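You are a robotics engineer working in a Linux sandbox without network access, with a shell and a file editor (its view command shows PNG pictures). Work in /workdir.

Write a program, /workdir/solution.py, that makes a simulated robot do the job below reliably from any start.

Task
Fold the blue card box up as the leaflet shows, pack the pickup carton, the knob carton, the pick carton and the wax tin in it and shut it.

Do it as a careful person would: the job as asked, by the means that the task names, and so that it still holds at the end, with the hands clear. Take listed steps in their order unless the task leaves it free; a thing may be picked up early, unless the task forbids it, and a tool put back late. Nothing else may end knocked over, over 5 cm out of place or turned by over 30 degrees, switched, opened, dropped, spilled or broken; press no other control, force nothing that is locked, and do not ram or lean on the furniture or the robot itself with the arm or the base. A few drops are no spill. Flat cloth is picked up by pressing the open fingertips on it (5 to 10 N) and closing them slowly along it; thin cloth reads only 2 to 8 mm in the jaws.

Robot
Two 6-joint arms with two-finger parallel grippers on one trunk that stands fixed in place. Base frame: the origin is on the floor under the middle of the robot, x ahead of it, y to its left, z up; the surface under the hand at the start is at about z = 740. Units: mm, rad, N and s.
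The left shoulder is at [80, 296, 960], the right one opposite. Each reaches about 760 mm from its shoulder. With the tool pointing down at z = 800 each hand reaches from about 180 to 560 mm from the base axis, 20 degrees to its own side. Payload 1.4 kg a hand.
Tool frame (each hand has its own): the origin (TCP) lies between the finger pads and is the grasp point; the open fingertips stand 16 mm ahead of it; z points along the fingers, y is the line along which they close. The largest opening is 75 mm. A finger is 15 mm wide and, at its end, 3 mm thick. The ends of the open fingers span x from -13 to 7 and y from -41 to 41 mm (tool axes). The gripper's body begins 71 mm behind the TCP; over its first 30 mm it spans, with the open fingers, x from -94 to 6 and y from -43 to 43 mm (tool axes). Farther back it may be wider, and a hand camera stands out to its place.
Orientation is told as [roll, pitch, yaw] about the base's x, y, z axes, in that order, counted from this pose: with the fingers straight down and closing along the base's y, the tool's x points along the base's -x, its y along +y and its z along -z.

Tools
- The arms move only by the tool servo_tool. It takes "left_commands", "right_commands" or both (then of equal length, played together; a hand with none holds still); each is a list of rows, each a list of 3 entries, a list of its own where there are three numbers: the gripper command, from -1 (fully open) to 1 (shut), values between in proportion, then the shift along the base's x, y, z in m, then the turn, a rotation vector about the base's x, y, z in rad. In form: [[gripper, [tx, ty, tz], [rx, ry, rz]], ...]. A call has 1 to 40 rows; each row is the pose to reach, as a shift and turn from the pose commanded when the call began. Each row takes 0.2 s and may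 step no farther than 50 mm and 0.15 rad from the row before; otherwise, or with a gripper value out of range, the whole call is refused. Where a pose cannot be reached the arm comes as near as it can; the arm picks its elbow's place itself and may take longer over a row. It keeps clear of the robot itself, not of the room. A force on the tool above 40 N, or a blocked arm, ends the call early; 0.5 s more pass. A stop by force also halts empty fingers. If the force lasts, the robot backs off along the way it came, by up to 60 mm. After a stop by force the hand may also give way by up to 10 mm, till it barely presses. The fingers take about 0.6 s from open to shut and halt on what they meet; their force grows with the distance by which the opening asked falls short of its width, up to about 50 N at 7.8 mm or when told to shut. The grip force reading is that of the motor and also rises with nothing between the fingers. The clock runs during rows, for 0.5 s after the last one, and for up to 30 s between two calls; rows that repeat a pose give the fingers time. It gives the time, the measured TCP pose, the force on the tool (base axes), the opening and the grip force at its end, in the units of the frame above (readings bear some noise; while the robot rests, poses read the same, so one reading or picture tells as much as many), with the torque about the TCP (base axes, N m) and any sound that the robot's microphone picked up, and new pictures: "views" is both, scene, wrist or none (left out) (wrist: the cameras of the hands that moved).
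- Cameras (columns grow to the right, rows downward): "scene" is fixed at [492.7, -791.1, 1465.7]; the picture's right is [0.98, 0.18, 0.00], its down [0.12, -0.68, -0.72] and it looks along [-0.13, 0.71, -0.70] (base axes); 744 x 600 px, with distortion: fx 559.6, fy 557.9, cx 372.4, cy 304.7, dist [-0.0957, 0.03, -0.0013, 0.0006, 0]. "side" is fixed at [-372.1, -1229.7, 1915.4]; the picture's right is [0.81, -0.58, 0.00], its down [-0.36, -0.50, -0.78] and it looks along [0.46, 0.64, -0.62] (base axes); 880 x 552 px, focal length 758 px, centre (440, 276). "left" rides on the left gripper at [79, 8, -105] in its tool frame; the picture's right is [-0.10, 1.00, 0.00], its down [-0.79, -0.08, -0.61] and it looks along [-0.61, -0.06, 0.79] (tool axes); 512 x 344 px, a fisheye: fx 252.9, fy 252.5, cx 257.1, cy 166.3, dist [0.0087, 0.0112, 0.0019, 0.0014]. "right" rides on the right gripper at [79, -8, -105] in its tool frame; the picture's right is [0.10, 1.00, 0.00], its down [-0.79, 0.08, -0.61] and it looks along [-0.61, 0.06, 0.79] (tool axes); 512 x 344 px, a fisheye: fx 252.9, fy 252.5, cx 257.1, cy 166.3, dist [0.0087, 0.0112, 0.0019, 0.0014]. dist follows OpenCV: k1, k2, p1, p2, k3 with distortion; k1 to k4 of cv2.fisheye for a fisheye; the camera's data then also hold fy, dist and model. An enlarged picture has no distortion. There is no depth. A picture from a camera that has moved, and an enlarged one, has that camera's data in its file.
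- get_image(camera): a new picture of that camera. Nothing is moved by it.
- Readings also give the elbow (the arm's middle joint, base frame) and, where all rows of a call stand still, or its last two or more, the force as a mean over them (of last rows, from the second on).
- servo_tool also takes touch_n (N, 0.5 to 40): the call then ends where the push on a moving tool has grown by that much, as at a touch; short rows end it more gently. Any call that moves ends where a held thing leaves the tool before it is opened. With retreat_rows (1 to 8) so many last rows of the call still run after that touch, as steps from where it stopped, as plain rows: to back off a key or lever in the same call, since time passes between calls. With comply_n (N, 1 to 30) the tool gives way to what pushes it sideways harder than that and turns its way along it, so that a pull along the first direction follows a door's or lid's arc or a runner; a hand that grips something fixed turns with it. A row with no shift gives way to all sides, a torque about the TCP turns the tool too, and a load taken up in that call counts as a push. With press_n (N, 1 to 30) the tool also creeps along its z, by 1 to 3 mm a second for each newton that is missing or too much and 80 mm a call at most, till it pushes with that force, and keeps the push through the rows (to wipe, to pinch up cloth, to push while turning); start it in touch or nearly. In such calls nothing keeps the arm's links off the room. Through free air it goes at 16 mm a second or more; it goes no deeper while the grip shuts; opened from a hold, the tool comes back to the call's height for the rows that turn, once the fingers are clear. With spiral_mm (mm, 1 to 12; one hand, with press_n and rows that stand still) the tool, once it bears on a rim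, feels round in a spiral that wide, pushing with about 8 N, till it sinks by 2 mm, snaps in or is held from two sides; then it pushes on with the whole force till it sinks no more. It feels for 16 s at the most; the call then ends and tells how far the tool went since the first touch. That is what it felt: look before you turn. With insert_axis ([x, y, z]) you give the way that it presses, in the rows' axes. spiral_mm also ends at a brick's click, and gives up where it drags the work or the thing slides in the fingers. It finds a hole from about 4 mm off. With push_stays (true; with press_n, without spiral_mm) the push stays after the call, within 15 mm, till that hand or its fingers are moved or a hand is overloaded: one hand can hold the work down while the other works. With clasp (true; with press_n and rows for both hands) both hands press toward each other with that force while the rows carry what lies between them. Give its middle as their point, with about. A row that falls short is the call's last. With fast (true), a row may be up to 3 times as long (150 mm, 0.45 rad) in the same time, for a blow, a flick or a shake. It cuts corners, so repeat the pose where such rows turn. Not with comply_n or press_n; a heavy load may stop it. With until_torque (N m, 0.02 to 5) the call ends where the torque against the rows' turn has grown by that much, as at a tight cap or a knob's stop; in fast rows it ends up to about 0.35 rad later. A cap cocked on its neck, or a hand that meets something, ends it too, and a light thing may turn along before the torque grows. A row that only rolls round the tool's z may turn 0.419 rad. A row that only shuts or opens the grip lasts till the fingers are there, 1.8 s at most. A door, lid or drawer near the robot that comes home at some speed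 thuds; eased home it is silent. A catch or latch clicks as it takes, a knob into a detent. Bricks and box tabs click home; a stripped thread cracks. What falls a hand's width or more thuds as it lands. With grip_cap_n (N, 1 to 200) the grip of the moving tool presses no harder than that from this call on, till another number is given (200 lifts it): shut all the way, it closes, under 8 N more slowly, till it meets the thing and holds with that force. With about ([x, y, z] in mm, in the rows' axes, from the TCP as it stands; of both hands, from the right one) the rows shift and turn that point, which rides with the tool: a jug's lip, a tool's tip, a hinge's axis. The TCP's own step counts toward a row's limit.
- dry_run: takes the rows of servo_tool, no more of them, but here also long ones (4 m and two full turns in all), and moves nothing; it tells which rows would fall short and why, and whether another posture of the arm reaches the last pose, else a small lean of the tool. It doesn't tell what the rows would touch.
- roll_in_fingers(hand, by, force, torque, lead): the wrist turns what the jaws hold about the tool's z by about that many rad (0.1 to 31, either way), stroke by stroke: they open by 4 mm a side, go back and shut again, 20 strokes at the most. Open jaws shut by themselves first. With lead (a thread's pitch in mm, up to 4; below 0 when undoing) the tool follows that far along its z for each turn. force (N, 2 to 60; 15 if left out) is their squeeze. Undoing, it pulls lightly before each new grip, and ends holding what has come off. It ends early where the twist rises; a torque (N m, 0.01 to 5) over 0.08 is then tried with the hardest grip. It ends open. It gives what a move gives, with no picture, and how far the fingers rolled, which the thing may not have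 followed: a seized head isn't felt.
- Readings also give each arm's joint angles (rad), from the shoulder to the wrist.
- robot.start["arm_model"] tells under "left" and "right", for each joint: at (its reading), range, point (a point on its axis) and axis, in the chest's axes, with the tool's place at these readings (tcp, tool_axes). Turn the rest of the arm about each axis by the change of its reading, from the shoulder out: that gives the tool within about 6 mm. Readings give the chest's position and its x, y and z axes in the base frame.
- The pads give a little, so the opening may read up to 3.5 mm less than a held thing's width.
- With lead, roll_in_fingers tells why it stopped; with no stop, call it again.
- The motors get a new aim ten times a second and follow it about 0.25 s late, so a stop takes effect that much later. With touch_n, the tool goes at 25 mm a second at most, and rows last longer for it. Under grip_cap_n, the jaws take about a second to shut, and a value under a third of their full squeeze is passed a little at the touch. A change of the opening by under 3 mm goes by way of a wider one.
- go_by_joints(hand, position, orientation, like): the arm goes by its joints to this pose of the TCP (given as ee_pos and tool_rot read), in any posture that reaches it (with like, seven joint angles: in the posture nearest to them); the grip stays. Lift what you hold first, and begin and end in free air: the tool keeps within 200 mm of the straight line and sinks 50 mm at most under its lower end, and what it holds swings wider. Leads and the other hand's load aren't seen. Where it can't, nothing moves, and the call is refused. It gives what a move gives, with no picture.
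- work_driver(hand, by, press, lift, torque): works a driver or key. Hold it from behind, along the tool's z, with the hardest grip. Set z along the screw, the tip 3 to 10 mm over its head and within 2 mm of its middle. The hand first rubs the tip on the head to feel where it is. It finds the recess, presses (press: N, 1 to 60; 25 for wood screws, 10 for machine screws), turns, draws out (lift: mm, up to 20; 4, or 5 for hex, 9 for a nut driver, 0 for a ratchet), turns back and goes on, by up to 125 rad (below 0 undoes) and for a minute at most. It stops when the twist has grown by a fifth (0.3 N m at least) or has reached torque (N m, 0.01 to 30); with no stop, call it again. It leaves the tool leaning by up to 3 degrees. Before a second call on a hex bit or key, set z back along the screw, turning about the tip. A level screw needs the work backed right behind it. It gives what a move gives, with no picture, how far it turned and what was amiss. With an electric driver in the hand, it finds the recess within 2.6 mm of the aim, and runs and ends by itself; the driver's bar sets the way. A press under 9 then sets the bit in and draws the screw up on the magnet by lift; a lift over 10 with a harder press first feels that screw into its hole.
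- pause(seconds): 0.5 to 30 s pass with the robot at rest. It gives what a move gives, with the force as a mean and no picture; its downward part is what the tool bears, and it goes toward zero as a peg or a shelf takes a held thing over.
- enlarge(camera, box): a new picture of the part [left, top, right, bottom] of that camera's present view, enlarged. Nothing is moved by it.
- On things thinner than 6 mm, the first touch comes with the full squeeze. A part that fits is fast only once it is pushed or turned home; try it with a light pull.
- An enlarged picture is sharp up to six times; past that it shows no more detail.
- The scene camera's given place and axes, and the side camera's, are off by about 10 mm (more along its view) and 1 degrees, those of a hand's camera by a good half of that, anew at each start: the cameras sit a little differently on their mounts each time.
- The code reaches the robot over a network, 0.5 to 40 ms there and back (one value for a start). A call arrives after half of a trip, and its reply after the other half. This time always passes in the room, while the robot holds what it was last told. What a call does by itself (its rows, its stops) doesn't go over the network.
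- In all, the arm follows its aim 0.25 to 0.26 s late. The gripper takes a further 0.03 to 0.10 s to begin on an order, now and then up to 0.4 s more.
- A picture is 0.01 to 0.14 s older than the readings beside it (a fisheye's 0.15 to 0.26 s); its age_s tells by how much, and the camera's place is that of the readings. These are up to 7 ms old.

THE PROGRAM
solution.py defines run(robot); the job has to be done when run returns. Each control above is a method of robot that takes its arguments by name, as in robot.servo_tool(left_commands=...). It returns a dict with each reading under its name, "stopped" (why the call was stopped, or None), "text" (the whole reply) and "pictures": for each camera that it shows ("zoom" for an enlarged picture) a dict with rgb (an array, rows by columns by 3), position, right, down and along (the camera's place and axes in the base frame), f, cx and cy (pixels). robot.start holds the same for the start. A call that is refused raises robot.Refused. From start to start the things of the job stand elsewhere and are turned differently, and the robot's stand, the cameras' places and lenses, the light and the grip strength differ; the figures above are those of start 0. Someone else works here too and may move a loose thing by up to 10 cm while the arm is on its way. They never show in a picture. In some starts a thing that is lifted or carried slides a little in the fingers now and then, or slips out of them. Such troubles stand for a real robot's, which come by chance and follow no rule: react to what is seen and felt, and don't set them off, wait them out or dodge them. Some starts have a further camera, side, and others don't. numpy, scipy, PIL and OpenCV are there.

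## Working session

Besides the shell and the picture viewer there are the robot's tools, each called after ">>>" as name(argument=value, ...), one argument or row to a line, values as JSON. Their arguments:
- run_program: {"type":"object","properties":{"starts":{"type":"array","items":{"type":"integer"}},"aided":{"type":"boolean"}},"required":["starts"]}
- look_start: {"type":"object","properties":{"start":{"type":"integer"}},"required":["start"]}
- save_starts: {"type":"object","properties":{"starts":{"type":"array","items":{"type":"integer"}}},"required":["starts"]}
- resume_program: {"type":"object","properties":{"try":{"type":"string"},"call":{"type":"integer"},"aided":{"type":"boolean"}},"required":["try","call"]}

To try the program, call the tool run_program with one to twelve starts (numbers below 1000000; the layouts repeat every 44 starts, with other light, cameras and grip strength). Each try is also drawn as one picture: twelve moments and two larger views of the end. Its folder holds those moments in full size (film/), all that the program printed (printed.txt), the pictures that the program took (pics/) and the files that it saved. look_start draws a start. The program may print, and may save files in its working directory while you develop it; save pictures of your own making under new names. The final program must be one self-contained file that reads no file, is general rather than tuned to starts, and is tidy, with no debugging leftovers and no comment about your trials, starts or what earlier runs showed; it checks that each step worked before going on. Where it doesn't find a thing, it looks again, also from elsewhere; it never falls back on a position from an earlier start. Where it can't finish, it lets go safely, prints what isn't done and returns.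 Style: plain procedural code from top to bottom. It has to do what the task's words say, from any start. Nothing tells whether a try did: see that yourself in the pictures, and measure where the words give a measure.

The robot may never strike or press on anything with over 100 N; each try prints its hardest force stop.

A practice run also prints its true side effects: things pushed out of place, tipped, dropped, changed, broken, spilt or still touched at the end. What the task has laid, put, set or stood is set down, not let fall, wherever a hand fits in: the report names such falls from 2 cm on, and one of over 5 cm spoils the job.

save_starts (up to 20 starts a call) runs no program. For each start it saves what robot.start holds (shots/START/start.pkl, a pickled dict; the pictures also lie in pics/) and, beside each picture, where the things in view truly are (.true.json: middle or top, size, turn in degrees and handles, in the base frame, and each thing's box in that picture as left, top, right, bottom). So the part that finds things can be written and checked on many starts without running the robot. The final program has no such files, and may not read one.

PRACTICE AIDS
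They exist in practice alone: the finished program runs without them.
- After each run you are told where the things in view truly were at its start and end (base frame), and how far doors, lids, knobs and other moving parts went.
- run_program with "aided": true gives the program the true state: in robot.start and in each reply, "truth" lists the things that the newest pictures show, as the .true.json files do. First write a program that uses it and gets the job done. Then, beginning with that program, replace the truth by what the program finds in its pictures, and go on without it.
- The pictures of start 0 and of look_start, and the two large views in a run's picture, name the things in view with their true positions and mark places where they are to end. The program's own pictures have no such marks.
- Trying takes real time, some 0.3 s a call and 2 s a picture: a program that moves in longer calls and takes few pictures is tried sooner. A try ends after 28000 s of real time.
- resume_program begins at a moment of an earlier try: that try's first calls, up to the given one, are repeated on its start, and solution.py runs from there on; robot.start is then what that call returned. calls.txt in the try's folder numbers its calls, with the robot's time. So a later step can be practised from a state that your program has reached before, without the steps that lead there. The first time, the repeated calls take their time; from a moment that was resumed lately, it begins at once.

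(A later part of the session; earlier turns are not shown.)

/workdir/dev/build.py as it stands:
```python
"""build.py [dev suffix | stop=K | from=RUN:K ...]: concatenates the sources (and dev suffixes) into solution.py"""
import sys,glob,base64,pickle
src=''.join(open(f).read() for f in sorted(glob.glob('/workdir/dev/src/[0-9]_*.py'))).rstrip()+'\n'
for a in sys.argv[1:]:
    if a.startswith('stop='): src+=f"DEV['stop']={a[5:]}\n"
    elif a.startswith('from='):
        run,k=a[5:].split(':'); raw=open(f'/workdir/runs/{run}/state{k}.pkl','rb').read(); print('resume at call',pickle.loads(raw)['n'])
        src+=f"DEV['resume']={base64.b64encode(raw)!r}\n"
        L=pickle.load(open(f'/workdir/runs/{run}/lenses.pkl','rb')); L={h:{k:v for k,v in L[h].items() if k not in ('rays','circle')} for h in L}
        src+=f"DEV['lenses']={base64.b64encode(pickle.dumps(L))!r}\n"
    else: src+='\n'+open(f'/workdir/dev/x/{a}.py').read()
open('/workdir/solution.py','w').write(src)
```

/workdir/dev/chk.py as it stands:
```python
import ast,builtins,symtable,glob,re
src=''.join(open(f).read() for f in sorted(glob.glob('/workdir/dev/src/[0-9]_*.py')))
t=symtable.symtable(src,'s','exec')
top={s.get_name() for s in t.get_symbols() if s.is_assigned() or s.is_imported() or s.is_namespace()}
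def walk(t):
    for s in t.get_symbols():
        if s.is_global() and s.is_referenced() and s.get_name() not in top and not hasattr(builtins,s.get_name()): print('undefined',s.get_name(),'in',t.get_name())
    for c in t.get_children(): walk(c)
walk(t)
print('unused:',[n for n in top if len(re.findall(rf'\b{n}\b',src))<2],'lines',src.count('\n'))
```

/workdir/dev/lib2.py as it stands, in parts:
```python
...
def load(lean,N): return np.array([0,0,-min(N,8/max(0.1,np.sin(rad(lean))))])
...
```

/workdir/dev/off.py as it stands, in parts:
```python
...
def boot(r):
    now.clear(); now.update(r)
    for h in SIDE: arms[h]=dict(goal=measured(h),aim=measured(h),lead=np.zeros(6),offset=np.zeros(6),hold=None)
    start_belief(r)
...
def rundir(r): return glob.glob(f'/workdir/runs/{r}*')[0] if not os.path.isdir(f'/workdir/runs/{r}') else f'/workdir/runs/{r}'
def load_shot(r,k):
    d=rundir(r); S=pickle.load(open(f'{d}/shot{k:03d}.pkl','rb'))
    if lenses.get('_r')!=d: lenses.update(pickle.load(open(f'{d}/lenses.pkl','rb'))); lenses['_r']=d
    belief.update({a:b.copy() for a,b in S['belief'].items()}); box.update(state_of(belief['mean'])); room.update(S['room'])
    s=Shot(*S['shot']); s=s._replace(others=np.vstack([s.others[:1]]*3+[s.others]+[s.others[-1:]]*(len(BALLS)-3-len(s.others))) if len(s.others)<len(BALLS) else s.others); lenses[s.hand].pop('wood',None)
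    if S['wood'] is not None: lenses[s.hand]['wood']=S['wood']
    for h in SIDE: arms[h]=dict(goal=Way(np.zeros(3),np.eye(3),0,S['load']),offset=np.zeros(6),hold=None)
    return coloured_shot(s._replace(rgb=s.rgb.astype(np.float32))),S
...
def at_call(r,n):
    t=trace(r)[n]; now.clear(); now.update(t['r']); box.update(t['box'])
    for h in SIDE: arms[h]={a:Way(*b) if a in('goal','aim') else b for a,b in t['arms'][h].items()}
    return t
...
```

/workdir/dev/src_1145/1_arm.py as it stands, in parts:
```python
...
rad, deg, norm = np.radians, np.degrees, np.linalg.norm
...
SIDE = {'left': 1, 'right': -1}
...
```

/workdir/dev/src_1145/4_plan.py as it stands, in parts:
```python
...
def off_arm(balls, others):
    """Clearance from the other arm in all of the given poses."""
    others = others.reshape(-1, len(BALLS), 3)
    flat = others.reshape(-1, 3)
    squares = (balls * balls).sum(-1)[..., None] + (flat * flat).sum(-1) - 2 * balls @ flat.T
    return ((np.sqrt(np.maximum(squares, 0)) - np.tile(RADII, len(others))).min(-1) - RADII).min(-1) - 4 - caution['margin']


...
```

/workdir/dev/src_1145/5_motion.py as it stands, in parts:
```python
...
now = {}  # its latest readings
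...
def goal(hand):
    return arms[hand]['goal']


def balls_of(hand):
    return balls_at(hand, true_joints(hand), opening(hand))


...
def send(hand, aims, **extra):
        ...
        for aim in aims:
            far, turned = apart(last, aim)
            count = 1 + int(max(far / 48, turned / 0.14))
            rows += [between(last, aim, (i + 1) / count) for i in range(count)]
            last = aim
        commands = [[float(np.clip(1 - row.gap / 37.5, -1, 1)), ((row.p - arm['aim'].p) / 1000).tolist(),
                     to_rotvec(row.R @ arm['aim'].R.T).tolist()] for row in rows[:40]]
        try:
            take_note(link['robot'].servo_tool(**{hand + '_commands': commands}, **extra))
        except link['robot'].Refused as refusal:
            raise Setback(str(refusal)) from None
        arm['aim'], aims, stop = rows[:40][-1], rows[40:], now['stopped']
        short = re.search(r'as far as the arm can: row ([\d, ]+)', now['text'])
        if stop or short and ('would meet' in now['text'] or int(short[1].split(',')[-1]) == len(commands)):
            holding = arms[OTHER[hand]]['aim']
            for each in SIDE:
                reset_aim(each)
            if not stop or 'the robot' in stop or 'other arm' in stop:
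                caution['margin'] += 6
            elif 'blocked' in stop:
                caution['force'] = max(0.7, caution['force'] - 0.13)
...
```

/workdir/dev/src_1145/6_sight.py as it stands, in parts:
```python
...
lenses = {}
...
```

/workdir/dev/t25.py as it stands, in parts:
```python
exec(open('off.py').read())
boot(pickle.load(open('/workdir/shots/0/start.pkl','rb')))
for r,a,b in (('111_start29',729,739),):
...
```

```bash
cd /workdir/dev; cat > t27.py <<'E'
exec(open('off.py').read())
boot(pickle.load(open('/workdir/shots/0/start.pkl','rb')))
r=sys.argv[1]; lenses.update(pickle.load(open(rundir(r)+'/lenses.pkl','rb')))
for n in range(int(sys.argv[2]),int(sys.argv[3])):
    t=at_call(r,n); hs=[h for h in SIDE if h+'_commands' in t['k']]
    if not hs: continue
    i=now['text'].find('as far as')
    print(n,[(h[0],t['k'][h+'_commands']) for h in hs],*[f"{h[0]} {np.array(now[h+'_ee_pos']).round()} rot {deg(np.array(now[h+'_tool_rot'])).round()} goal {goal(h).p.round()}" for h in SIDE],f"clear {off_arm(balls_of('left'),balls_of('right')):.0f}",now['text'][i+20:i+85] if i>0 else '')
E
python3 t27.py 111_start30 461 496;  python3 t27.py 111_start31 450 458; sed -n '/^def route/,$p' src/5_motion.py | head -150; grep -n "^def " src/5_motion.py
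```

```text
461 [('r', 2)] l [ 308. -273.  770.] rot [  32.   -1. -152.] goal [ 334. -248.  755.] r [ 435. -313.  762.] rot [ 4.  1. 95.] goal [ 453. -295.  767.] clear 40 
463 [('r', 11)] l [ 308. -273.  770.] rot [  32.   -1. -152.] goal [ 334. -248.  755.] r [ 479. -309.  836.] rot [ 6.  1. 95.] goal [ 496. -289.  840.] clear 75 
464 [('l', 7)] l [ 312. -273.  777.] rot [  32.   -0. -152.] goal [ 334. -248.  765.] r [ 479. -309.  836.] rot [ 6.  1. 95.] goal [ 496. -289.  840.] clear 71 
465 [('r', 1)] l [ 312. -273.  777.] rot [  32.   -0. -152.] goal [ 334. -248.  765.] r [ 479. -309.  836.] rot [ 6.  1. 95.] goal [ 496. -289.  840.] clear 71 
466 [('l', 29)] l [ 310. -270.  837.] rot [  31.   -0. -152.] goal [270. 410. 990.] r [ 479. -309.  837.] rot [ 6.  1. 95.] goal [ 494. -289.  839.] clear 28 n: row 2 (row 2: the arm would meet the other arm; short by 16.0 
469 [('l', 4)] l [ 310. -270.  835.] rot [  30.   -0. -152.] goal [ 335. -247.  827.] r [ 479. -309.  837.] rot [ 6.  1. 95.] goal [ 494. -289.  839.] clear 29 
470 [('r', 4)] l [ 310. -270.  835.] rot [  30.   -0. -152.] goal [ 335. -247.  827.] r [ 479. -310.  836.] rot [ 6.  1. 95.] goal [ 495. -290.  839.] clear 29 
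471 [('l', 3)] l [ 311. -269.  842.] rot [  30.   -0. -152.] goal [ 335. -247.  863.] r [ 479. -310.  836.] rot [ 6.  1. 95.] goal [ 495. -290.  839.] clear 24 n: row 1 (row 1: the arm would meet the other arm; short by 8.0 m
474 [('r', 1)] l [ 311. -269.  841.] rot [  30.    0. -152.] goal [ 335. -246.  832.] r [ 477. -309.  849.] rot [ 7.  1. 95.] goal [ 495. -291.  854.] clear 28 
475 [('l', 3)] l [ 311. -269.  848.] rot [  30.    0. -152.] goal [ 335. -246.  862.] r [ 477. -310.  848.] rot [ 7.  1. 95.] goal [ 495. -291.  854.] clear 22 n: row 1 (row 1: the arm would meet the other arm; short by 6.0 m
480 [('l', 17)] l [ 311. -263.  843.] rot [  29.    0. -152.] goal [286.  -6. 905.] r [ 477. -310.  848.] rot [ 7.  1. 95.] goal [ 495. -291.  854.] clear 26 n: row 1 (row 1: the arm would meet the other arm; short by 32.0 
483 [('l', 4)] l [ 309. -262.  841.] rot [  29.    0. -152.] goal [ 334. -239.  832.] r [ 477. -310.  848.] rot [ 7.  1. 95.] goal [ 495. -291.  854.] clear 27 
484 [('r', 4)] l [ 309. -262.  841.] rot [  29.    0. -152.] goal [ 334. -239.  832.] r [ 477. -310.  848.] rot [ 7.  1. 95.] goal [ 493. -291.  850.] clear 27 
485 [('l', 2)] l [ 307. -262.  845.] rot [  28.    0. -152.] goal [ 333. -240.  862.] r [ 477. -310.  848.] rot [ 7.  1. 95.] goal [ 493. -291.  850.] clear 23 n: row 1 (row 1: the arm would meet the other arm; short by 16.0 
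488 [('l', 2)] l [ 308. -260.  845.] rot [  28.    0. -152.] goal [ 331. -238.  861.] r [ 477. -310.  848.] rot [ 7.  1. 95.] goal [ 493. -291.  850.] clear 22 n: row 1 (row 1: the arm would meet the other arm; short by 14.0 
493 [('r', 20)] l [ 308. -260.  845.] rot [  28.    0. -152.] goal [ 332. -237.  837.] r [ 253. -411.  992.] rot [ 1.  4. -4.] goal [ 270. -410.  990.] clear 53 
494 [('l', 16)] l [312. -92. 854.] rot [ 22.   2. -94.] goal [327. -71. 855.] r [ 252. -411.  992.] rot [ 1.  4. -4.] goal [ 270. -410.  990.] clear 126 
495 [('l', 1)] l [312. -92. 854.] rot [ 22.   2. -94.] goal [327. -71. 855.] r [ 252. -411.  992.] rot [ 1.  4. -4.] goal [ 270. -410.  990.] clear 126 
450 [('l', 1)] l [ 410. -200.  800.] rot [  27.   -1. -148.] goal [ 394. -217.  802.] r [ 288. -404.  991.] rot [-1. -3.  1.] goal [ 270. -410.  990.] clear 102 
451 [('l', 2)] l [ 407. -200.  763.] rot [  26.   -1. -148.] goal [ 393. -216.  764.] r [ 288. -404.  991.] rot [-1. -3.  1.] goal [ 270. -410.  990.] clear 119 
452 [('l', 1)] l [ 406. -199.  758.] rot [  26.   -1. -149.] goal [ 393. -216.  764.] r [ 288. -404.  991.] rot [-1. -3.  1.] goal [ 270. -410.  990.] clear 123 
453 [('l', 1)] l [ 407. -199.  758.] rot [  27.   -1. -148.] goal [ 393. -216.  764.] r [ 288. -404.  991.] rot [-1. -3.  1.] goal [ 270. -410.  990.] clear 124 
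454 [('l', 9)] l [ 410. -202.  758.] rot [  28.   -1. -148.] goal [ 393. -216.  755.] r [ 288. -404.  991.] rot [-1. -3.  1.] goal [ 270. -410.  990.] clear 123 
457 [('l', 4)] l [ 410. -203.  758.] rot [  28.   -1. -148.] goal [ 395. -220.  761.] r [ 288. -404.  991.] rot [-1. -3.  1.] goal [ 270. -410.  990.] clear 123 
def route(hand, target, detours=0):
    """The joint angles of the best way to the target, whether the other arm is clear of it, and whether all is."""
    start, other, best = goal(hand), balls_of(OTHER[hand]), None
    ends = np.array([joints_at(hand, start), joints_at(hand, target)])

    def above(way, height, aside=0, inward=0):
        return raised(hand, way.p + [0, SIDE[hand] * aside, 0] + inward * ([60, 300 * SIDE[hand], way.p[2]] - way.p), way.R, height)

    def ways():
        for height, first, last in product((815, 860, 920, 990), (0, 130), (0, 130)):
            low = min(height, 860) if first or last else height
            yield [above(start, low), above(start, height if first else low, first),
                   above(target, height if last else low, last), above(target, low)], not (first or last)
        for aside, (first, last) in product((0, -250), ((0, 0.2), (0.2, 0), (0.2, 0.2), (0, 0.35), (0.35, 0))):
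            yield [above(start, 815), above(start, 860, aside * first, first),
                   above(target, 860, aside * last, last), above(target, 815)], True
        for _ in range(detours):
            via = np.clip(ends[0] + link['lots'].normal(0, 0.4, 6) - [0.3, 0, 0, 0, 0, 0], JOINT_MIN + 0.1, JOINT_MAX - 0.1)
            yield [above(start, 815), raised(hand, *forward(hand, via), 860), above(target, 860), above(target, 815)], True
    for stops, will_do in ways():
        stops = [ends[0], *stops, ends[1]]
        legs = [np.linspace(a, b, 2 + int(np.abs(b - a).max() / 0.06))[1:] for a, b in zip(stops, stops[1:])
                if np.abs(b - a).max() > 1e-3]
        legs = [raised(hand, *forward(hand, leg), 815) if 0 < i < len(legs) - 1 else leg for i, leg in enumerate(legs)]
        q = np.vstack([ends[:1], *legs])
        balls = balls_at(hand, q, np.full(len(q), max(target.gap, opening(hand))))
        laden = off_bulky(forward(hand, q)[0]) - 50 * carrying(hand)
        clear = np.array([off_arm(balls, other), off_room(balls), laden, off_stand(hand, q), off_panels(balls, [box])])
        lack = np.maximum(np.minimum(12, clear[:, [0, -1]].min(1) - 3) - clear.min(1), 0)
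        cost = 10 * lack.sum() + np.abs(np.diff(q, axis=0)).max(1).sum()
        if best is None or cost < best[0]:
            best = (cost, q, lack[0] < 4 and clear[0, -1] > 0, lack.max() < 4)
        if will_do and not lack.any():
            break
    return best[1:]


def travel(hand, target, has_way=True):
    """Goes over everything to the target; if it has the right of way, the other arm makes room."""
    let_go(hand)
    q, passes, free = route(hand, target)
    if has_way and not passes and arms[OTHER[hand]]['hold'] is None and not is_parked(OTHER[hand]):
        if not route(OTHER[hand], parking(OTHER[hand]), 200)[1]:
            travel(hand, parking(hand), False)
        travel(OTHER[hand], parking(OTHER[hand]), False)
    if not (passes and free):
        q = route(hand, target, 200)[0]
    set_offset(hand, rad(belief['mean'][OFFSETS[hand]]))
    gap = min(goal(hand).gap, target.gap)
    ways, last = [], q[0]
    for qi in q[1:-1]:
        if np.abs(qi - last).max() > 0.065:
            ways.append(Way(*forward(hand, qi), gap if len(ways) < 2 else target.gap))
            last = qi
    move(hand, *ways, target, step=45)
    if apart(arms[hand]['aim'], measured(hand))[0] > 35:
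        reset_aim(hand)
        raise Setback('the arm is not where it was sent')


def parking(hand):
    return Way(np.array([270, 410.0 * SIDE[hand], 990]), DOWNWARD, goal(hand).gap)


def is_parked(hand):
    return norm(goal(hand).p - parking(hand).p) < 40


def park(hand):
    if not is_parked(hand):
        travel(hand, parking(hand))


def stand_aside(plan):
    """Parks the idle arm if it is in the way of a plan."""
    if off_arm(plan.balls, balls_of(OTHER[plan.hand])).min() < 25:
        park(OTHER[plan.hand])


def carrying(hand):
    return link['laden'] == hand and goal(hand).gap == 0 and opening(hand) > 25


def hold_down(hand, u, v, R, force, height=2 * HALF_CARD):
    """Presses the box on the table with the shut fingertips."""
    def at(above, down=0.0):
        return fingertip(over_floor(box, u, v, height + above), R, 0, -down * UP)
    if off_arm(claimed(hand, [at(45), at(-2, force)]), balls_of(OTHER[hand])).min() < 9:
        park(OTHER[hand])
    approach(hand, lambda: at(45))
    move(hand, at(7))
    settle(hand, 2)
    lean = deg(np.arccos(-R[2, 2]))
    move(hand, at(-4), at(-2, bearable(max(lean, 2.5 * lean - 42), force)), step=4)
    arms[hand]['hold'] = (u, v)
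    expect_slide(2.5)


def brace(hand, force):
    """Changes the force of a hand that holds the box down."""
    way = goal(hand)
    move(hand, fingertip(way.p + way.R @ TIP, way.R, 0, force))


def let_go(hand):
    if arms[hand]['hold'] is not None:
        arms[hand]['hold'] = None
        way = goal(hand)
        move(hand, shifted(way, 2 * UP), shifted(way, 10 * UP), step=8)
        expect_slide(2.5)


def back_off():
    """After a setback: takes all force off, lets go of the box and lifts both hands clear."""
    order = sorted(SIDE, key=lambda each: arms[each]['hold'] is not None)
    for hand in order:
        pose, asked = true_pose(hand), goal(hand).gap
        arms[hand].update(goal=pose._replace(gap=asked), lead=np.zeros(6), hold=None)
        opened = min(75, pose.gap + 16) if pose.gap > 42 else 75
        grip(hand, opened if pose.gap > 3 and not carrying(hand) else asked, 4)
    for hand in order + order[:1]:
        pose = true_pose(hand)
        if pose.p[2] < 842:
            arms[hand]['goal'] = pose._replace(gap=goal(hand).gap)
            try:
                move(hand, Way(*forward(hand, raised(hand, pose.p + 15 * UP, pose.R, 830)), goal(hand).gap), step=15)
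            except Setback:
                arms[hand]['goal'] = true_pose(hand)._replace(gap=goal(hand).gap)  # the other hand has to go first
    for hand in order:
        reset_aim(hand)
    expect_slide(8)


12:def measured(hand):
17:def opening(hand):
21:def true_joints(hand):
25:def true_pose(hand):
29:def goal(hand):
33:def balls_of(hand):
37:def between(a, b, s):
42:def apart(a, b):
46:def take_note(reply):
51:def reset_aim(hand):
62:def send(hand, aims, **extra):
95:def play(hand, rows):
110:def move(hand, *ways, step=30):
125:def grip(hand, gap, rows=3):
129:def settle(hand, within=1.2, times=2):
141:def steer(hand, ways, bias):
147:def wait(seconds):
155:def set_offset(hand, offset):
162:def raised(hand, p, R, height):
170:def route(hand, target, detours=0):
207:def travel(hand, target, has_way=True):
230:def parking(hand):
234:def is_parked(hand):
238:def park(hand):
243:def stand_aside(plan):
249:def carrying(hand):
253:def hold_down(hand, u, v, R, force, height=2 * HALF_CARD):
268:def brace(hand, force):
274:def let_go(hand):
282:def back_off():
```

```bash
cd /workdir/dev; python3 build.py log; export OMP_NUM_THREADS=1 OPENBLAS_NUM_THREADS=1; (python3 mock2.py 106_start25 3 > /tmp/ma.txt 2>&1 &  (python3 mock2.py 106_start27 7 > /tmp/mb.txt 2>&1; python3 mock2.py 111_start28 7 > /tmp/mc.txt 2>&1); wait); for f in a b c; do echo == $f; grep -E "plan_aside|turn_item|!!|DONE|FAIL|TIGHT|pick_up" /tmp/m$f.txt | cut -c1-150; done; sed -n '/^def map_table/,$p' src/7_table.py | head -90; grep -n "^def " src/7_table.py
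```

```text
== a
 128   248      TIGHT left ['hold_down', 'travel'] arm 12 stand 43 joint -0.6
 253   513    plan_aside -> P(14 {hand: left, yaw: 180, roll: 16, pitch: -42, ahead: np.float64(-21.246955149129132), aside: np.float64(0.0), width: n
 253   513   pick_up pickup carton {hand: left, yaw: 180, roll: 16, pitch: -42, ahead: np.float64(-21.246955149129132), aside: np.float64(0.0), width:
 269   543  pick_up pickup carton {hand: left, yaw: 180, roll: 0, pitch: -12, ahead: np.float64(-0.33670647345792526), aside: np.float64(0.0), width: 
 284   566    plan_aside -> P(20 {hand: left, yaw: 270, roll: 0, pitch: -24, ahead: np.float64(1.2538931446064017), aside: np.float64(0.0), width: np.
 284   566   pick_up knob carton {hand: left, yaw: 270, roll: 0, pitch: -24, ahead: np.float64(1.2538931446064017), aside: np.float64(0.0), width: np.
 299   588  pick_up knob carton {hand: left, yaw: 180, roll: 0, pitch: -21, ahead: np.float64(0.8669435963624021), aside: np.float64(0.0), width: np.f
 314   612  pick_up pick carton {hand: left, yaw: 180, roll: 0, pitch: 0, ahead: np.float64(-2.0), aside: np.float64(3.552713678800501e-15), width: np
 329   637  pick_up wax tin {hand: left, yaw: 340, roll: 0, pitch: 0, ahead: np.float64(-2.0), aside: np.float64(0.0), width: np.float64(46.2859643915
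 385   733 DONE cpu 34
== b
   0     0  pick_up pickup carton {hand: left, yaw: 180, roll: 0, pitch: -28, ahead: np.float64(1.7557725022871264), aside: np.float64(0.0), width: np
  15    22  pick_up knob carton {hand: left, yaw: 180, roll: 0, pitch: -21, ahead: np.float64(0.8669435963624021), aside: np.float64(0.0), width: np.f
  30    43  pick_up pick carton {hand: left, yaw: 180, roll: 0, pitch: 0, ahead: np.float64(-2.0), aside: np.float64(3.552713678800501e-15), width: np
  45    68  pick_up wax tin {hand: left, yaw: 290, roll: 0, pitch: -12, ahead: np.float64(-0.33670647345792526), aside: np.float64(3.552713678800501e-
 101   165 DONE cpu 2
== c
   0     0    plan_aside -> P(11 {hand: left, yaw: 180, roll: 0, pitch: -34, ahead: np.float64(2.4735432277659752), aside: np.float64(0.0), width: np.
   0     0   pick_up pickup carton {hand: left, yaw: 180, roll: 0, pitch: -34, ahead: np.float64(2.4735432277659752), aside: np.float64(0.0), width: n
  17    35  pick_up pickup carton {hand: left, yaw: 180, roll: 0, pitch: -12, ahead: np.float64(-0.33670647345792526), aside: np.float64(0.0), width: 
  32    62    plan_aside -> P(9 {hand: left, yaw: 270, roll: 0, pitch: -42, ahead: np.float64(0.3530448508708659), aside: np.float64(0.0), width: np.f
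  32    62   pick_up knob carton {hand: left, yaw: 270, roll: 0, pitch: -42, ahead: np.float64(0.3530448508708659), aside: np.float64(0.0), width: np.
  40    77     TIGHT left ['put_down', 'travel'] arm 460 stand 48 joint -3.8
  48    89  pick_up knob carton {hand: left, yaw: 0, roll: 0, pitch: -21, ahead: np.float64(0.8669435963624021), aside: np.float64(0.0), width: np.flo
  64   120  pick_up pick carton {hand: left, yaw: 0, roll: 0, pitch: -12, ahead: np.float64(-0.33670647345792526), aside: np.float64(0.0), width: np.f
  79   143  pick_up wax tin {hand: left, yaw: 330, roll: 0, pitch: -12, ahead: np.float64(-0.33670647345792526), aside: np.float64(0.0), width: np.flo
 135   239 DONE cpu 5
def map_table(shots):
    """Finds the table's near edge and marks the cells at which the pictures show something else."""
    room['near'] = box['x'] - 100
    ground = np.dstack([MAP, np.full(MAP.shape[:2], TABLE)])
    weights, brightness, odd = [], [], []
    for shot in shots:
        cam, hue = camera(shot), hues(shot)
        pixels = project(cam, ground)
        weights.append(sample(shot.seen, pixels, 0) * (norm(ground - cam.position, axis=-1) / 300) ** -4)
        brightness.append(sample(hue[2], pixels))
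        odd.append(sample(foreign(*hue).astype(np.float32), pixels))
    total = np.sum(weights, 0)
    brightness, odd = (np.sum(np.multiply(weights, values), 0) / (total + 1e-9) for values in (brightness, odd))
    x, y = MAP[0, :, 0], MAP[:, 0, 1]
    step = np.where((total[:, 4:] > 0) & (total[:, :-4] > 0), np.clip(brightness[:, 4:] - brightness[:, :-4], -1, 1), 0)
    expected = (x[2:-2] < box['x'] - 80) & (x[2:-2] > box['x'] - 280)
    room['near'] = x[2 + np.argmax(step[np.abs(y + 100) < 350].mean(0) * expected)]
    clutter = ((odd > 0.55) | (total == 0)) & (distance_to(footprint([box])) > 14) & (MAP[..., 0] > room['near'] + 20)
    room.update(clutter=ndimage.binary_opening(clutter, np.ones((2, 2))), seen=total > 0)


def unmap_items():
    """Takes the spares off the map."""
    own = distance_to(covered(item_outline(name, place) for name, place in items.items()))
    labels = ndimage.label(room['clutter'])[0]
    small = [label for label in np.unique(labels[own < 10]) if (labels == label).sum() * CELL ** 2 < 16000]
    room['clutter'] &= ~np.isin(labels, small) & (own > 16)


def map_space():
    """Gives the bulky things a height: those at the back lean away, as the leaflets do."""
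    bulky = ndimage.binary_opening(ndimage.binary_fill_holes(room['clutter'] & room['seen']), np.ones((14, 14)))
    back = bulky & (MAP[..., 0] > room['near'] + 300)
    tops = np.maximum(85 * (bulky & ~back), np.minimum(1.8 * CELL * np.maximum.accumulate(back, 1).cumsum(1), 290))
    solid = tops.T[::2, ::2, None] > 2 * CELL * np.arange(50)
    room['space'] = 2 * CELL * (ndimage.distance_transform_edt(~solid) - ndimage.distance_transform_edt(solid))


12:def item_outline(name, place):
21:def covered(outlines):
29:def footprint(states):
33:def distance_to(cells):
37:def on_map(values, points):
41:def things(but=None):
46:def hues(shot):
58:def coloured(name, green, blue, bright):
72:def silhouette(cam, name, place, base):
77:def fit_item(shot, name, patch, place, base):
100:def foreign(green, blue, bright):
105:def patches(mask):
113:def find_item(shot, name, base=0.0):
135:def map_table(shots):
156:def unmap_items():
164:def map_space():
```

```bash
cd /workdir/dev; python3 build.py log; python3 chk.py; wc -l /workdir/solution.py
```

```text
unused: ['run'] lines 2683
2781 /workdir/solution.py
```

>>> run_program(
  starts=[32,33,34,35],
)

```text
start 32: the program ran to its end; ended at 1385 s after 747 calls; force stops 0; side effects: none; picture: runs/112_start32/film.png
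truly, at the start (base frame, mm): blue card box middle [295.0, -82.0, 741.0], turned 175.0 degrees; pickup carton middle [480.0, 182.0, 753.0], turned -21.0 degrees; blue card box inside top [295.0, -84.0, 743.0], turned 175.0 degrees; knob carton middle [460.0, 91.0, 752.0], turned 73.0 degrees; pick carton middle [330.0, 253.0, 749.0], turned 65.0 degrees; wax tin middle [258.0, 287.0, 749.0], turned 12.0 degrees; blue card box left side middle [422.0, -93.0, 741.0], turned to -0.0 degrees (shut 90.0, open 0.0); blue card box front wall middle [304.0, 25.0, 741.0], turned to -0.0 degrees (shut 90.0, open 0.0); blue card box back wall middle [286.0, -190.0, 741.0], turned to -0.0 degrees (shut 90.0, open 0.0); blue card box wall top middle [307.0, 55.0, 741.0], turned to 0.0 degrees (shut 90.0, open 0.0); new roller middle [288.0, 360.0, 758.0], turned -70.0 degrees; blue card box left front ear middle [431.0, 14.0, 741.0], turned to -0.0 degrees (shut 90.0, open 0.0); blue card box left back ear middle [413.0, -200.0, 741.0], turned to 0.0 degrees (shut 90.0, open 0.0); blue card box right side middle [167.0, -72.0, 741.0], turned to -0.0 degrees (shut 90.0, open 0.0); blue card box inner wall middle [309.0, 84.0, 741.0], turned to 0.0 degrees (shut 90.0, open 0.0); blue card box right front ear middle [176.0, 36.0, 741.0], turned to -0.0 degrees (shut 90.0, open 0.0)
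truly, at the end (base frame, mm): blue card box middle [367.0, -57.0, 741.0], turned -171.0 degrees; pickup carton middle [366.0, -58.0, 756.0], turned -77.0 degrees; blue card box inside top [367.0, -59.0, 743.0], turned -171.0 degrees; knob carton middle [421.0, -40.0, 755.0], turned -78.0 degrees; pick carton middle [305.0, -34.0, 752.0], turned 9.0 degrees; wax tin middle [316.0, -95.0, 752.0], turned -42.0 degrees; crank middle [303.0, 485.0, 805.0], turned -90.0 degrees; red thumb nut middle [303.0, 520.0, 813.0], turned -90.0 degrees; white spacer middle [303.0, 520.0, 802.0], turned -93.0 degrees; new roller middle [288.0, 360.0, 758.0], turned -70.0 degrees; brass guide roller middle [326.0, 487.0, 767.0], turned -90.0 degrees; rusty roller middle [303.0, 520.0, 778.0], turned -90.0 degrees; gold dome knob middle [223.0, -559.0, 749.0], turned -90.0 degrees; tailpiece nut middle [283.0, -559.0, 747.0], turned -90.0 degrees; gold dome knob middle [223.0, -611.0, 749.0], turned -90.0 degrees; tailpiece nut middle [283.0, -611.0, 747.0], turned -90.0 degrees
truly, parts that move: blue card box left side turns from 90 (shut) to 0 (open) degrees: -0 at the start, -0 to 162.1 on the way, 89.6 at the end; blue card box front wall turns from 90 (shut) to 0 (open) degrees: -0 at the start, -0.4 to 90.7 on the way, 89.5 at the end; blue card box back wall turns from 90 (shut) to 0 (open) degrees: -0 at the start, -0.4 to 90.5 on the way, 88.5 at the end; blue card box wall top turns from 90 (shut) to 0 (open) degrees: 0 at the start, -0.6 to 97.5 on the way, 92.4 at the end; blue card box left front ear turns from 90 (shut) to 0 (open) degrees: -0 at the start, -77 to 154.5 on the way, 89.6 at the end; blue card box left back ear turns from 90 (shut) to 0 (open) degrees: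 0 at the start, -77.3 to 160.7 on the way, 89.5 at the end; blue card box right side turns from 90 (shut) to 0 (open) degrees: -0 at the start, -0 to 150.2 on the way, 89.6 at the end; blue card box inner wall turns from 90 (shut) to 0 (open) degrees: 0 at the start, -0.3 to 110.1 on the way, 86.8 at the end
reached 9

start 33: the program ran to its end; ended at 1249 s after 709 calls; force stops 0; side effects: none; picture: runs/112_start33/film.png
truly, at the start (base frame, mm): blue card box middle [396.0, -95.0, 741.0], turned 155.0 degrees; pickup carton middle [365.0, 194.0, 753.0], turned -59.0 degrees; blue card box inside top [395.0, -97.0, 743.0], turned 155.0 degrees; knob carton middle [470.0, 275.0, 752.0], turned -47.0 degrees; pick carton middle [510.0, 147.0, 749.0], turned -72.0 degrees; wax tin middle [637.0, 219.0, 749.0], turned 177.0 degrees; new roller middle [388.0, 310.0, 758.0], turned -70.0 degrees; crank middle [403.0, 435.0, 805.0], turned -90.0 degrees; red thumb nut middle [403.0, 470.0, 813.0], turned -90.0 degrees; small black nut middle [426.0, 437.0, 779.0], turned -90.0 degrees; white spacer middle [403.0, 470.0, 802.0], turned -93.0 degrees; brass guide roller middle [426.0, 437.0, 767.0], turned -90.0 degrees; blue card box right side middle [280.0, -42.0, 741.0], turned to -0.0 degrees (shut 90.0, open 0.0); blue card box right back ear middle [235.0, -139.0, 741.0], turned to 0.0 degrees (shut 90.0, open 0.0); rusty roller middle [403.0, 470.0, 778.0], turned -90.0 degrees; blue card box right front ear middle [325.0, 56.0, 741.0], turned to 0.0 degrees (shut 90.0, open 0.0)
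truly, at the end (base frame, mm): blue card box middle [369.0, -60.0, 741.0], turned -173.0 degrees; pickup carton middle [371.0, -51.0, 756.0], turned -79.0 degrees; blue card box inside top [369.0, -61.0, 743.0], turned -173.0 degrees; knob carton middle [426.0, -37.0, 755.0], turned -80.0 degrees; pick carton middle [312.0, -34.0, 752.0], turned 7.0 degrees; wax tin middle [321.0, -93.0, 752.0], turned 89.0 degrees; red thumb nut middle [403.0, 470.0, 813.0], turned -90.0 degrees; crank middle [403.0, 435.0, 805.0], turned -90.0 degrees; white spacer middle [403.0, 470.0, 802.0], turned -93.0 degrees; rusty roller middle [403.0, 470.0, 778.0], turned -90.0 degrees; small black nut middle [426.0, 437.0, 779.0], turned -90.0 degrees; brass guide roller middle [426.0, 437.0, 767.0], turned -90.0 degrees; new roller middle [388.0, 310.0, 758.0], turned -70.0 degrees; gold dome knob middle [323.0, -609.0, 749.0], turned -90.0 degrees; tailpiece nut middle [383.0, -609.0, 747.0], turned -90.0 degrees; blue card box right back ear middle [308.0, -146.0, 767.0], turned to 90.2 degrees (shut 90.0, open 0.0)
truly, parts that move: blue card box right side turns from 90 (shut) to 0 (open) degrees: -0 at the start, -0 to 160.5 on the way, 91.1 at the end; blue card box right back ear turns from 90 (shut) to 0 (open) degrees: 0 at the start, -76.7 to 172 on the way, 90.2 at the end; blue card box right front ear turns from 90 (shut) to 0 (open) degrees: 0 at the start, -76.7 to 162.6 on the way, 89.6 at the end; blue card box back wall turns from 90 (shut) to 0 (open) degrees: 0 at the start, -0.8 to 90.5 on the way, 87.9 at the end; blue card box lid flap turns from 90 (shut) to 0 (open) degrees: -0 at the start, -0 to 122.3 on the way, 85.2 at the end; blue card box left lid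 wing turns from 90 (shut) to 0 (open) degrees: 0 at the start, 0 to 166 on the way, 95 at the end; blue card box left back ear turns from 90 (shut) to 0 (open) degrees: 0 at the start, -76.9 to 162.2 on the way, 89.5 at the end; blue card box lid turns from 90 (shut) to 0 (open) degrees: -0 at the start, -0.7 to 94.6 on the way, 94.6 at the end
reached 9

start 34: the program ran to its end; ended at 1096 s after 625 calls; force stops 0; side effects: none; picture: runs/112_start34/film.png
truly, at the start (base frame, mm): blue card box middle [332.0, -136.0, 741.0], turned 152.0 degrees; pickup carton middle [539.0, 67.0, 753.0], turned -88.0 degrees; blue card box inside top [331.0, -137.0, 743.0], turned 152.0 degrees; knob carton middle [309.0, 145.0, 752.0], turned -135.0 degrees; pick carton middle [427.0, 270.0, 749.0], turned 162.0 degrees; wax tin middle [447.0, 139.0, 749.0], turned 79.0 degrees; blue card box right side middle [219.0, -75.0, 741.0], turned to -0.0 degrees (shut 90.0, open 0.0); blue card box right front ear middle [270.0, 19.0, 741.0], turned to -0.0 degrees (shut 90.0, open 0.0); blue card box front wall middle [383.0, -41.0, 741.0], turned to -0.0 degrees (shut 90.0, open 0.0); blue card box right back ear middle [168.0, -170.0, 741.0], turned to 0.0 degrees (shut 90.0, open 0.0); blue card box wall top middle [398.0, -14.0, 741.0], turned to 0.0 degrees (shut 90.0, open 0.0); blue card box back wall middle [281.0, -231.0, 741.0], turned to -0.0 degrees (shut 90.0, open 0.0); blue card box inner wall middle [411.0, 12.0, 741.0], turned to 0.0 degrees (shut 90.0, open 0.0); new roller middle [288.0, 310.0, 758.0], turned -70.0 degrees; blue card box left side middle [445.0, -197.0, 741.0], turned to -0.0 degrees (shut 90.0, open 0.0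); blue card box left front ear middle [496.0, -102.0, 741.0], turned to -0.0 degrees (shut 90.0, open 0.0)
truly, at the end (base frame, mm): blue card box middle [377.0, -56.0, 741.0], turned -173.0 degrees; pickup carton middle [380.0, -50.0, 756.0], turned -82.0 degrees; blue card box inside top [378.0, -57.0, 743.0], turned -173.0 degrees; knob carton middle [436.0, -35.0, 755.0], turned 98.0 degrees; pick carton middle [321.0, -27.0, 752.0], turned -173.0 degrees; wax tin middle [328.0, -91.0, 752.0], turned 86.0 degrees; red thumb nut middle [303.0, 470.0, 813.0], turned -90.0 degrees; crank middle [303.0, 435.0, 805.0], turned -90.0 degrees; white spacer middle [303.0, 470.0, 802.0], turned -93.0 degrees; small black nut middle [326.0, 437.0, 779.0], turned -90.0 degrees; rusty roller middle [303.0, 470.0, 778.0], turned -90.0 degrees; brass guide roller middle [326.0, 437.0, 767.0], turned -90.0 degrees; small black nut middle [326.0, 503.0, 779.0], turned -90.0 degrees; brass guide roller middle [326.0, 503.0, 767.0], turned -90.0 degrees; new roller middle [288.0, 310.0, 758.0], turned -70.0 degrees; tailpiece nut middle [283.0, -609.0, 747.0], turned -90.0 degrees
truly, parts that move: blue card box right side turns from 90 (shut) to 0 (open) degrees: -0 at the start, -0 to 150.4 on the way, 89.7 at the end; blue card box right front ear turns from 90 (shut) to 0 (open) degrees: -0 at the start, -36.6 to 160.3 on the way, 89.6 at the end; blue card box front wall turns from 90 (shut) to 0 (open) degrees: -0 at the start, -0.2 to 90.7 on the way, 89.5 at the end; blue card box right back ear turns from 90 (shut) to 0 (open) degrees: 0 at the start, -43.1 to 172 on the way, 89.5 at the end; blue card box wall top turns from 90 (shut) to 0 (open) degrees: 0 at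 the start, -0.5 to 97.5 on the way, 92.6 at the end; blue card box back wall turns from 90 (shut) to 0 (open) degrees: -0 at the start, -0.6 to 90.5 on the way, 87.8 at the end; blue card box inner wall turns from 90 (shut) to 0 (open) degrees: 0 at the start, 0 to 110 on the way, 86.6 at the end; blue card box left side turns from 90 (shut) to 0 (open) degrees: -0 at the start, -0 to 158.5 on the way, 89.7 at the end
reached 9

start 35: the program ran to its end; ended at 1081 s after 607 calls; force stops 0; side effects: none; picture: runs/112_start35/film.png
truly, at the start (base frame, mm): blue card box middle [366.0, -110.0, 741.0], turned -167.0 degrees; pickup carton middle [405.0, 259.0, 753.0], turned -126.0 degrees; blue card box inside top [366.0, -112.0, 743.0], turned -167.0 degrees; knob carton middle [500.0, 136.0, 752.0], turned 133.0 degrees; pick carton middle [323.0, 141.0, 749.0], turned 36.0 degrees; wax tin middle [263.0, 235.0, 749.0], turned -93.0 degrees; blue card box right front ear middle [216.0, -35.0, 741.0], turned to -0.0 degrees (shut 90.0, open 0.0); blue card box front wall middle [341.0, -5.0, 741.0], turned to -0.0 degrees (shut 90.0, open 0.0); blue card box wall top middle [334.0, 24.0, 741.0], turned to 0.0 degrees (shut 90.0, open 0.0); blue card box right side middle [241.0, -140.0, 741.0], turned to -0.0 degrees (shut 90.0, open 0.0); new roller middle [338.0, 360.0, 758.0], turned -70.0 degrees; blue card box inner wall middle [327.0, 53.0, 741.0], turned to 0.0 degrees (shut 90.0, open 0.0); crank middle [353.0, 485.0, 805.0], turned -90.0 degrees; blue card box right back ear middle [266.0, -245.0, 741.0], turned to 0.0 degrees (shut 90.0, open 0.0); blue card box back wall middle [391.0, -216.0, 741.0], turned to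 -0.0 degrees (shut 90.0, open 0.0); blue card box left front ear middle [465.0, 24.0, 741.0], turned to -0.0 degrees (shut 90.0, open 0.0)
truly, at the end (base frame, mm): blue card box middle [378.0, -66.0, 741.0], turned -173.0 degrees; pickup carton middle [381.0, -62.0, 756.0], turned 98.0 degrees; blue card box inside top [379.0, -68.0, 743.0], turned -173.0 degrees; knob carton middle [437.0, -49.0, 755.0], turned 99.0 degrees; pick carton middle [320.0, -38.0, 752.0], turned 7.0 degrees; wax tin middle [329.0, -100.0, 752.0], turned -25.0 degrees; crank middle [353.0, 485.0, 805.0], turned -90.0 degrees; red thumb nut middle [353.0, 520.0, 813.0], turned -90.0 degrees; white spacer middle [353.0, 520.0, 802.0], turned -93.0 degrees; small black nut middle [376.0, 487.0, 779.0], turned -90.0 degrees; new roller middle [338.0, 360.0, 758.0], turned -70.0 degrees; brass guide roller middle [376.0, 487.0, 767.0], turned -90.0 degrees; rusty roller middle [353.0, 520.0, 778.0], turned -90.0 degrees; small black nut middle [376.0, 553.0, 779.0], turned -90.0 degrees; gold dome knob middle [273.0, -559.0, 749.0], turned -90.0 degrees; brass guide roller middle [376.0, 553.0, 767.0], turned -90.0 degrees
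truly, parts that move: blue card box right front ear turns from 90 (shut) to 0 (open) degrees: -0 at the start, -59 to 159.2 on the way, 89.6 at the end; blue card box front wall turns from 90 (shut) to 0 (open) degrees: -0 at the start, -0.1 to 90.8 on the way, 89.5 at the end; blue card box wall top turns from 90 (shut) to 0 (open) degrees: 0 at the start, -0.6 to 97.4 on the way, 92.1 at the end; blue card box right side turns from 90 (shut) to 0 (open) degrees: -0 at the start, -0 to 154.9 on the way, 90.1 at the end; blue card box inner wall turns from 90 (shut) to 0 (open) degrees: 0 at the start, -0.5 to 111 on the way, 87.1 at the end; blue card box right back ear turns from 90 (shut) to 0 (open) degrees: 0 at the start, -53.5 to 172 on the way, 90 at the end; blue card box back wall turns from 90 (shut) to 0 (open) degrees: -0 at the start, -0.5 to 90.5 on the way, 89.9 at the end; blue card box left front ear turns from 90 (shut) to 0 (open) degrees: -0 at the start, -47.2 to 153.1 on the way, 89.6 at the end
reached 9
```

```bash
cd /workdir/runs; for d in 112_*; do echo $d; grep -E "==|!!|STOP|BAD|would meet|put_aside|turn_item|Trace|click|thud|squeeze|stands" $d/log.txt | grep -v "held thing left" | sed 's/  */ /g' | cut -c1-110; done
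```

```text
112_start32
 0 0 == 0 finding the things cpu 0
 27 59 == 1 the side walls cpu 10
 92 195 TEXT ched as far as the arm can: row 1 (row 1: the arm would meet the other arm; short by 7.0 mm and 0
 93 197 !! Setback the arm fell short
 100 204 TEXT ched as far as the arm can: row 2 (row 2: the arm would meet the other arm; short by 18.0 mm and
 102 208 !! Setback the arm fell short
 105 211 TEXT ched as far as the arm can: row 1 (row 1: the arm would meet the other arm; short by 7.0 mm and 
 108 213 TEXT ched as far as the arm can: row 1 (row 1: the arm would meet the other arm; short by 9.0 mm and 
 117 238 !! Setback the box has been moved
 149 305 put_aside knob carton .
 233 499 == 2 the front ears cpu 169
 338 696 == 3 the front wall cpu 191
 402 806 squeeze_front -> True 0s
 406 810 front_stands -> True 0s
 414 819 TEXT 02], [0.0, 1.0, 0.0], [-0.0002, 0.0, 1.0]] heard: click, click
 417 826 == 4 the back ears cpu 198
 452 892 == 5 the wings and the flap cpu 201
 539 1057 STOP stopped in row 1 (left hand): the arm was blocked (hand on something outside); the commanded po
 541 1059 !! Setback stopped in row 1 (left hand): the arm was blocked (hand on something outside); the comman
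 610 1175 == 6 the back wall cpu 224
 626 1207 == 7 packing cpu 224
 698 1304 == 8 shutting cpu 226
112_start33
 0 0 == 0 finding the things cpu 0
 27 64 == 1 the side walls cpu 9
 143 269 == 2 the front ears cpu 43
 231 440 == 3 the front wall cpu 68
 299 554 squeeze_front -> True 0s
 303 558 front_stands -> True 0s
 311 567 TEXT 02], [0.0, 1.0, 0.0], [-0.0002, 0.0, 1.0]] heard: click, click
 314 574 == 4 the back ears cpu 75
 363 673 == 5 the wings and the flap cpu 85
 520 949 == 6 the back wall cpu 107
 551 1009 == 7 packing cpu 113
 555 1019 !! Setback the pickup carton has been moved
 617 1100 put_aside wax tin
 656 1157 == 8 shutting cpu 117
112_start34
 0 0 == 0 finding the things cpu 0
 27 58 == 1 the side walls cpu 9
 118 217 == 2 the front ears cpu 25
 187 348 == 3 the front wall cpu 39
 238 436 squeeze_front -> True 0s
 242 441 front_stands -> True 0s
 248 448 TEXT 02], [0.0, 1.0, 0.0], [-0.0002, 0.0, 1.0]] heard: click, click
 251 455 == 4 the back ears cpu 42
 296 548 == 5 the wings and the flap cpu 51
 360 659 look#55r BAD 0/28 371 -67 7 W-=5?
 449 815 == 6 the back wall cpu 72
 464 847 == 7 packing cpu 73
 464 847 put_aside pickup carton
 540 964 look#81l BAD 27/87 371 -68 8
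 576 1013 == 8 shutting cpu 81
112_start35
 0 0 == 0 finding the things cpu 0
 27 63 == 1 the side walls cpu 9
 134 254 == 2 the front ears cpu 27
 204 390 == 3 the front wall cpu 38
 261 489 TEXT 03], [0.0, 1.0, 0.0], [-0.0003, 0.0, 1.0]] heard: click, click
 268 500 squeeze_front -> True 0s
 272 504 front_stands -> True 0s
 276 510 look#44l BAD 34/82 378 -118 2
 283 520 == 4 the back ears cpu 46
 289 531 look#47r BAD 2/34 377 -118 2
 334 620 == 5 the wings and the flap cpu 56
 400 734 look#63r BAD 0/29 371 -66 8 W-=5?
 466 856 == 6 the back wall cpu 74
 481 888 == 7 packing cpu 75
 520 944 look#82l BAD 18/38 371 -60 8
 554 987 == 8 shutting cpu 79
```

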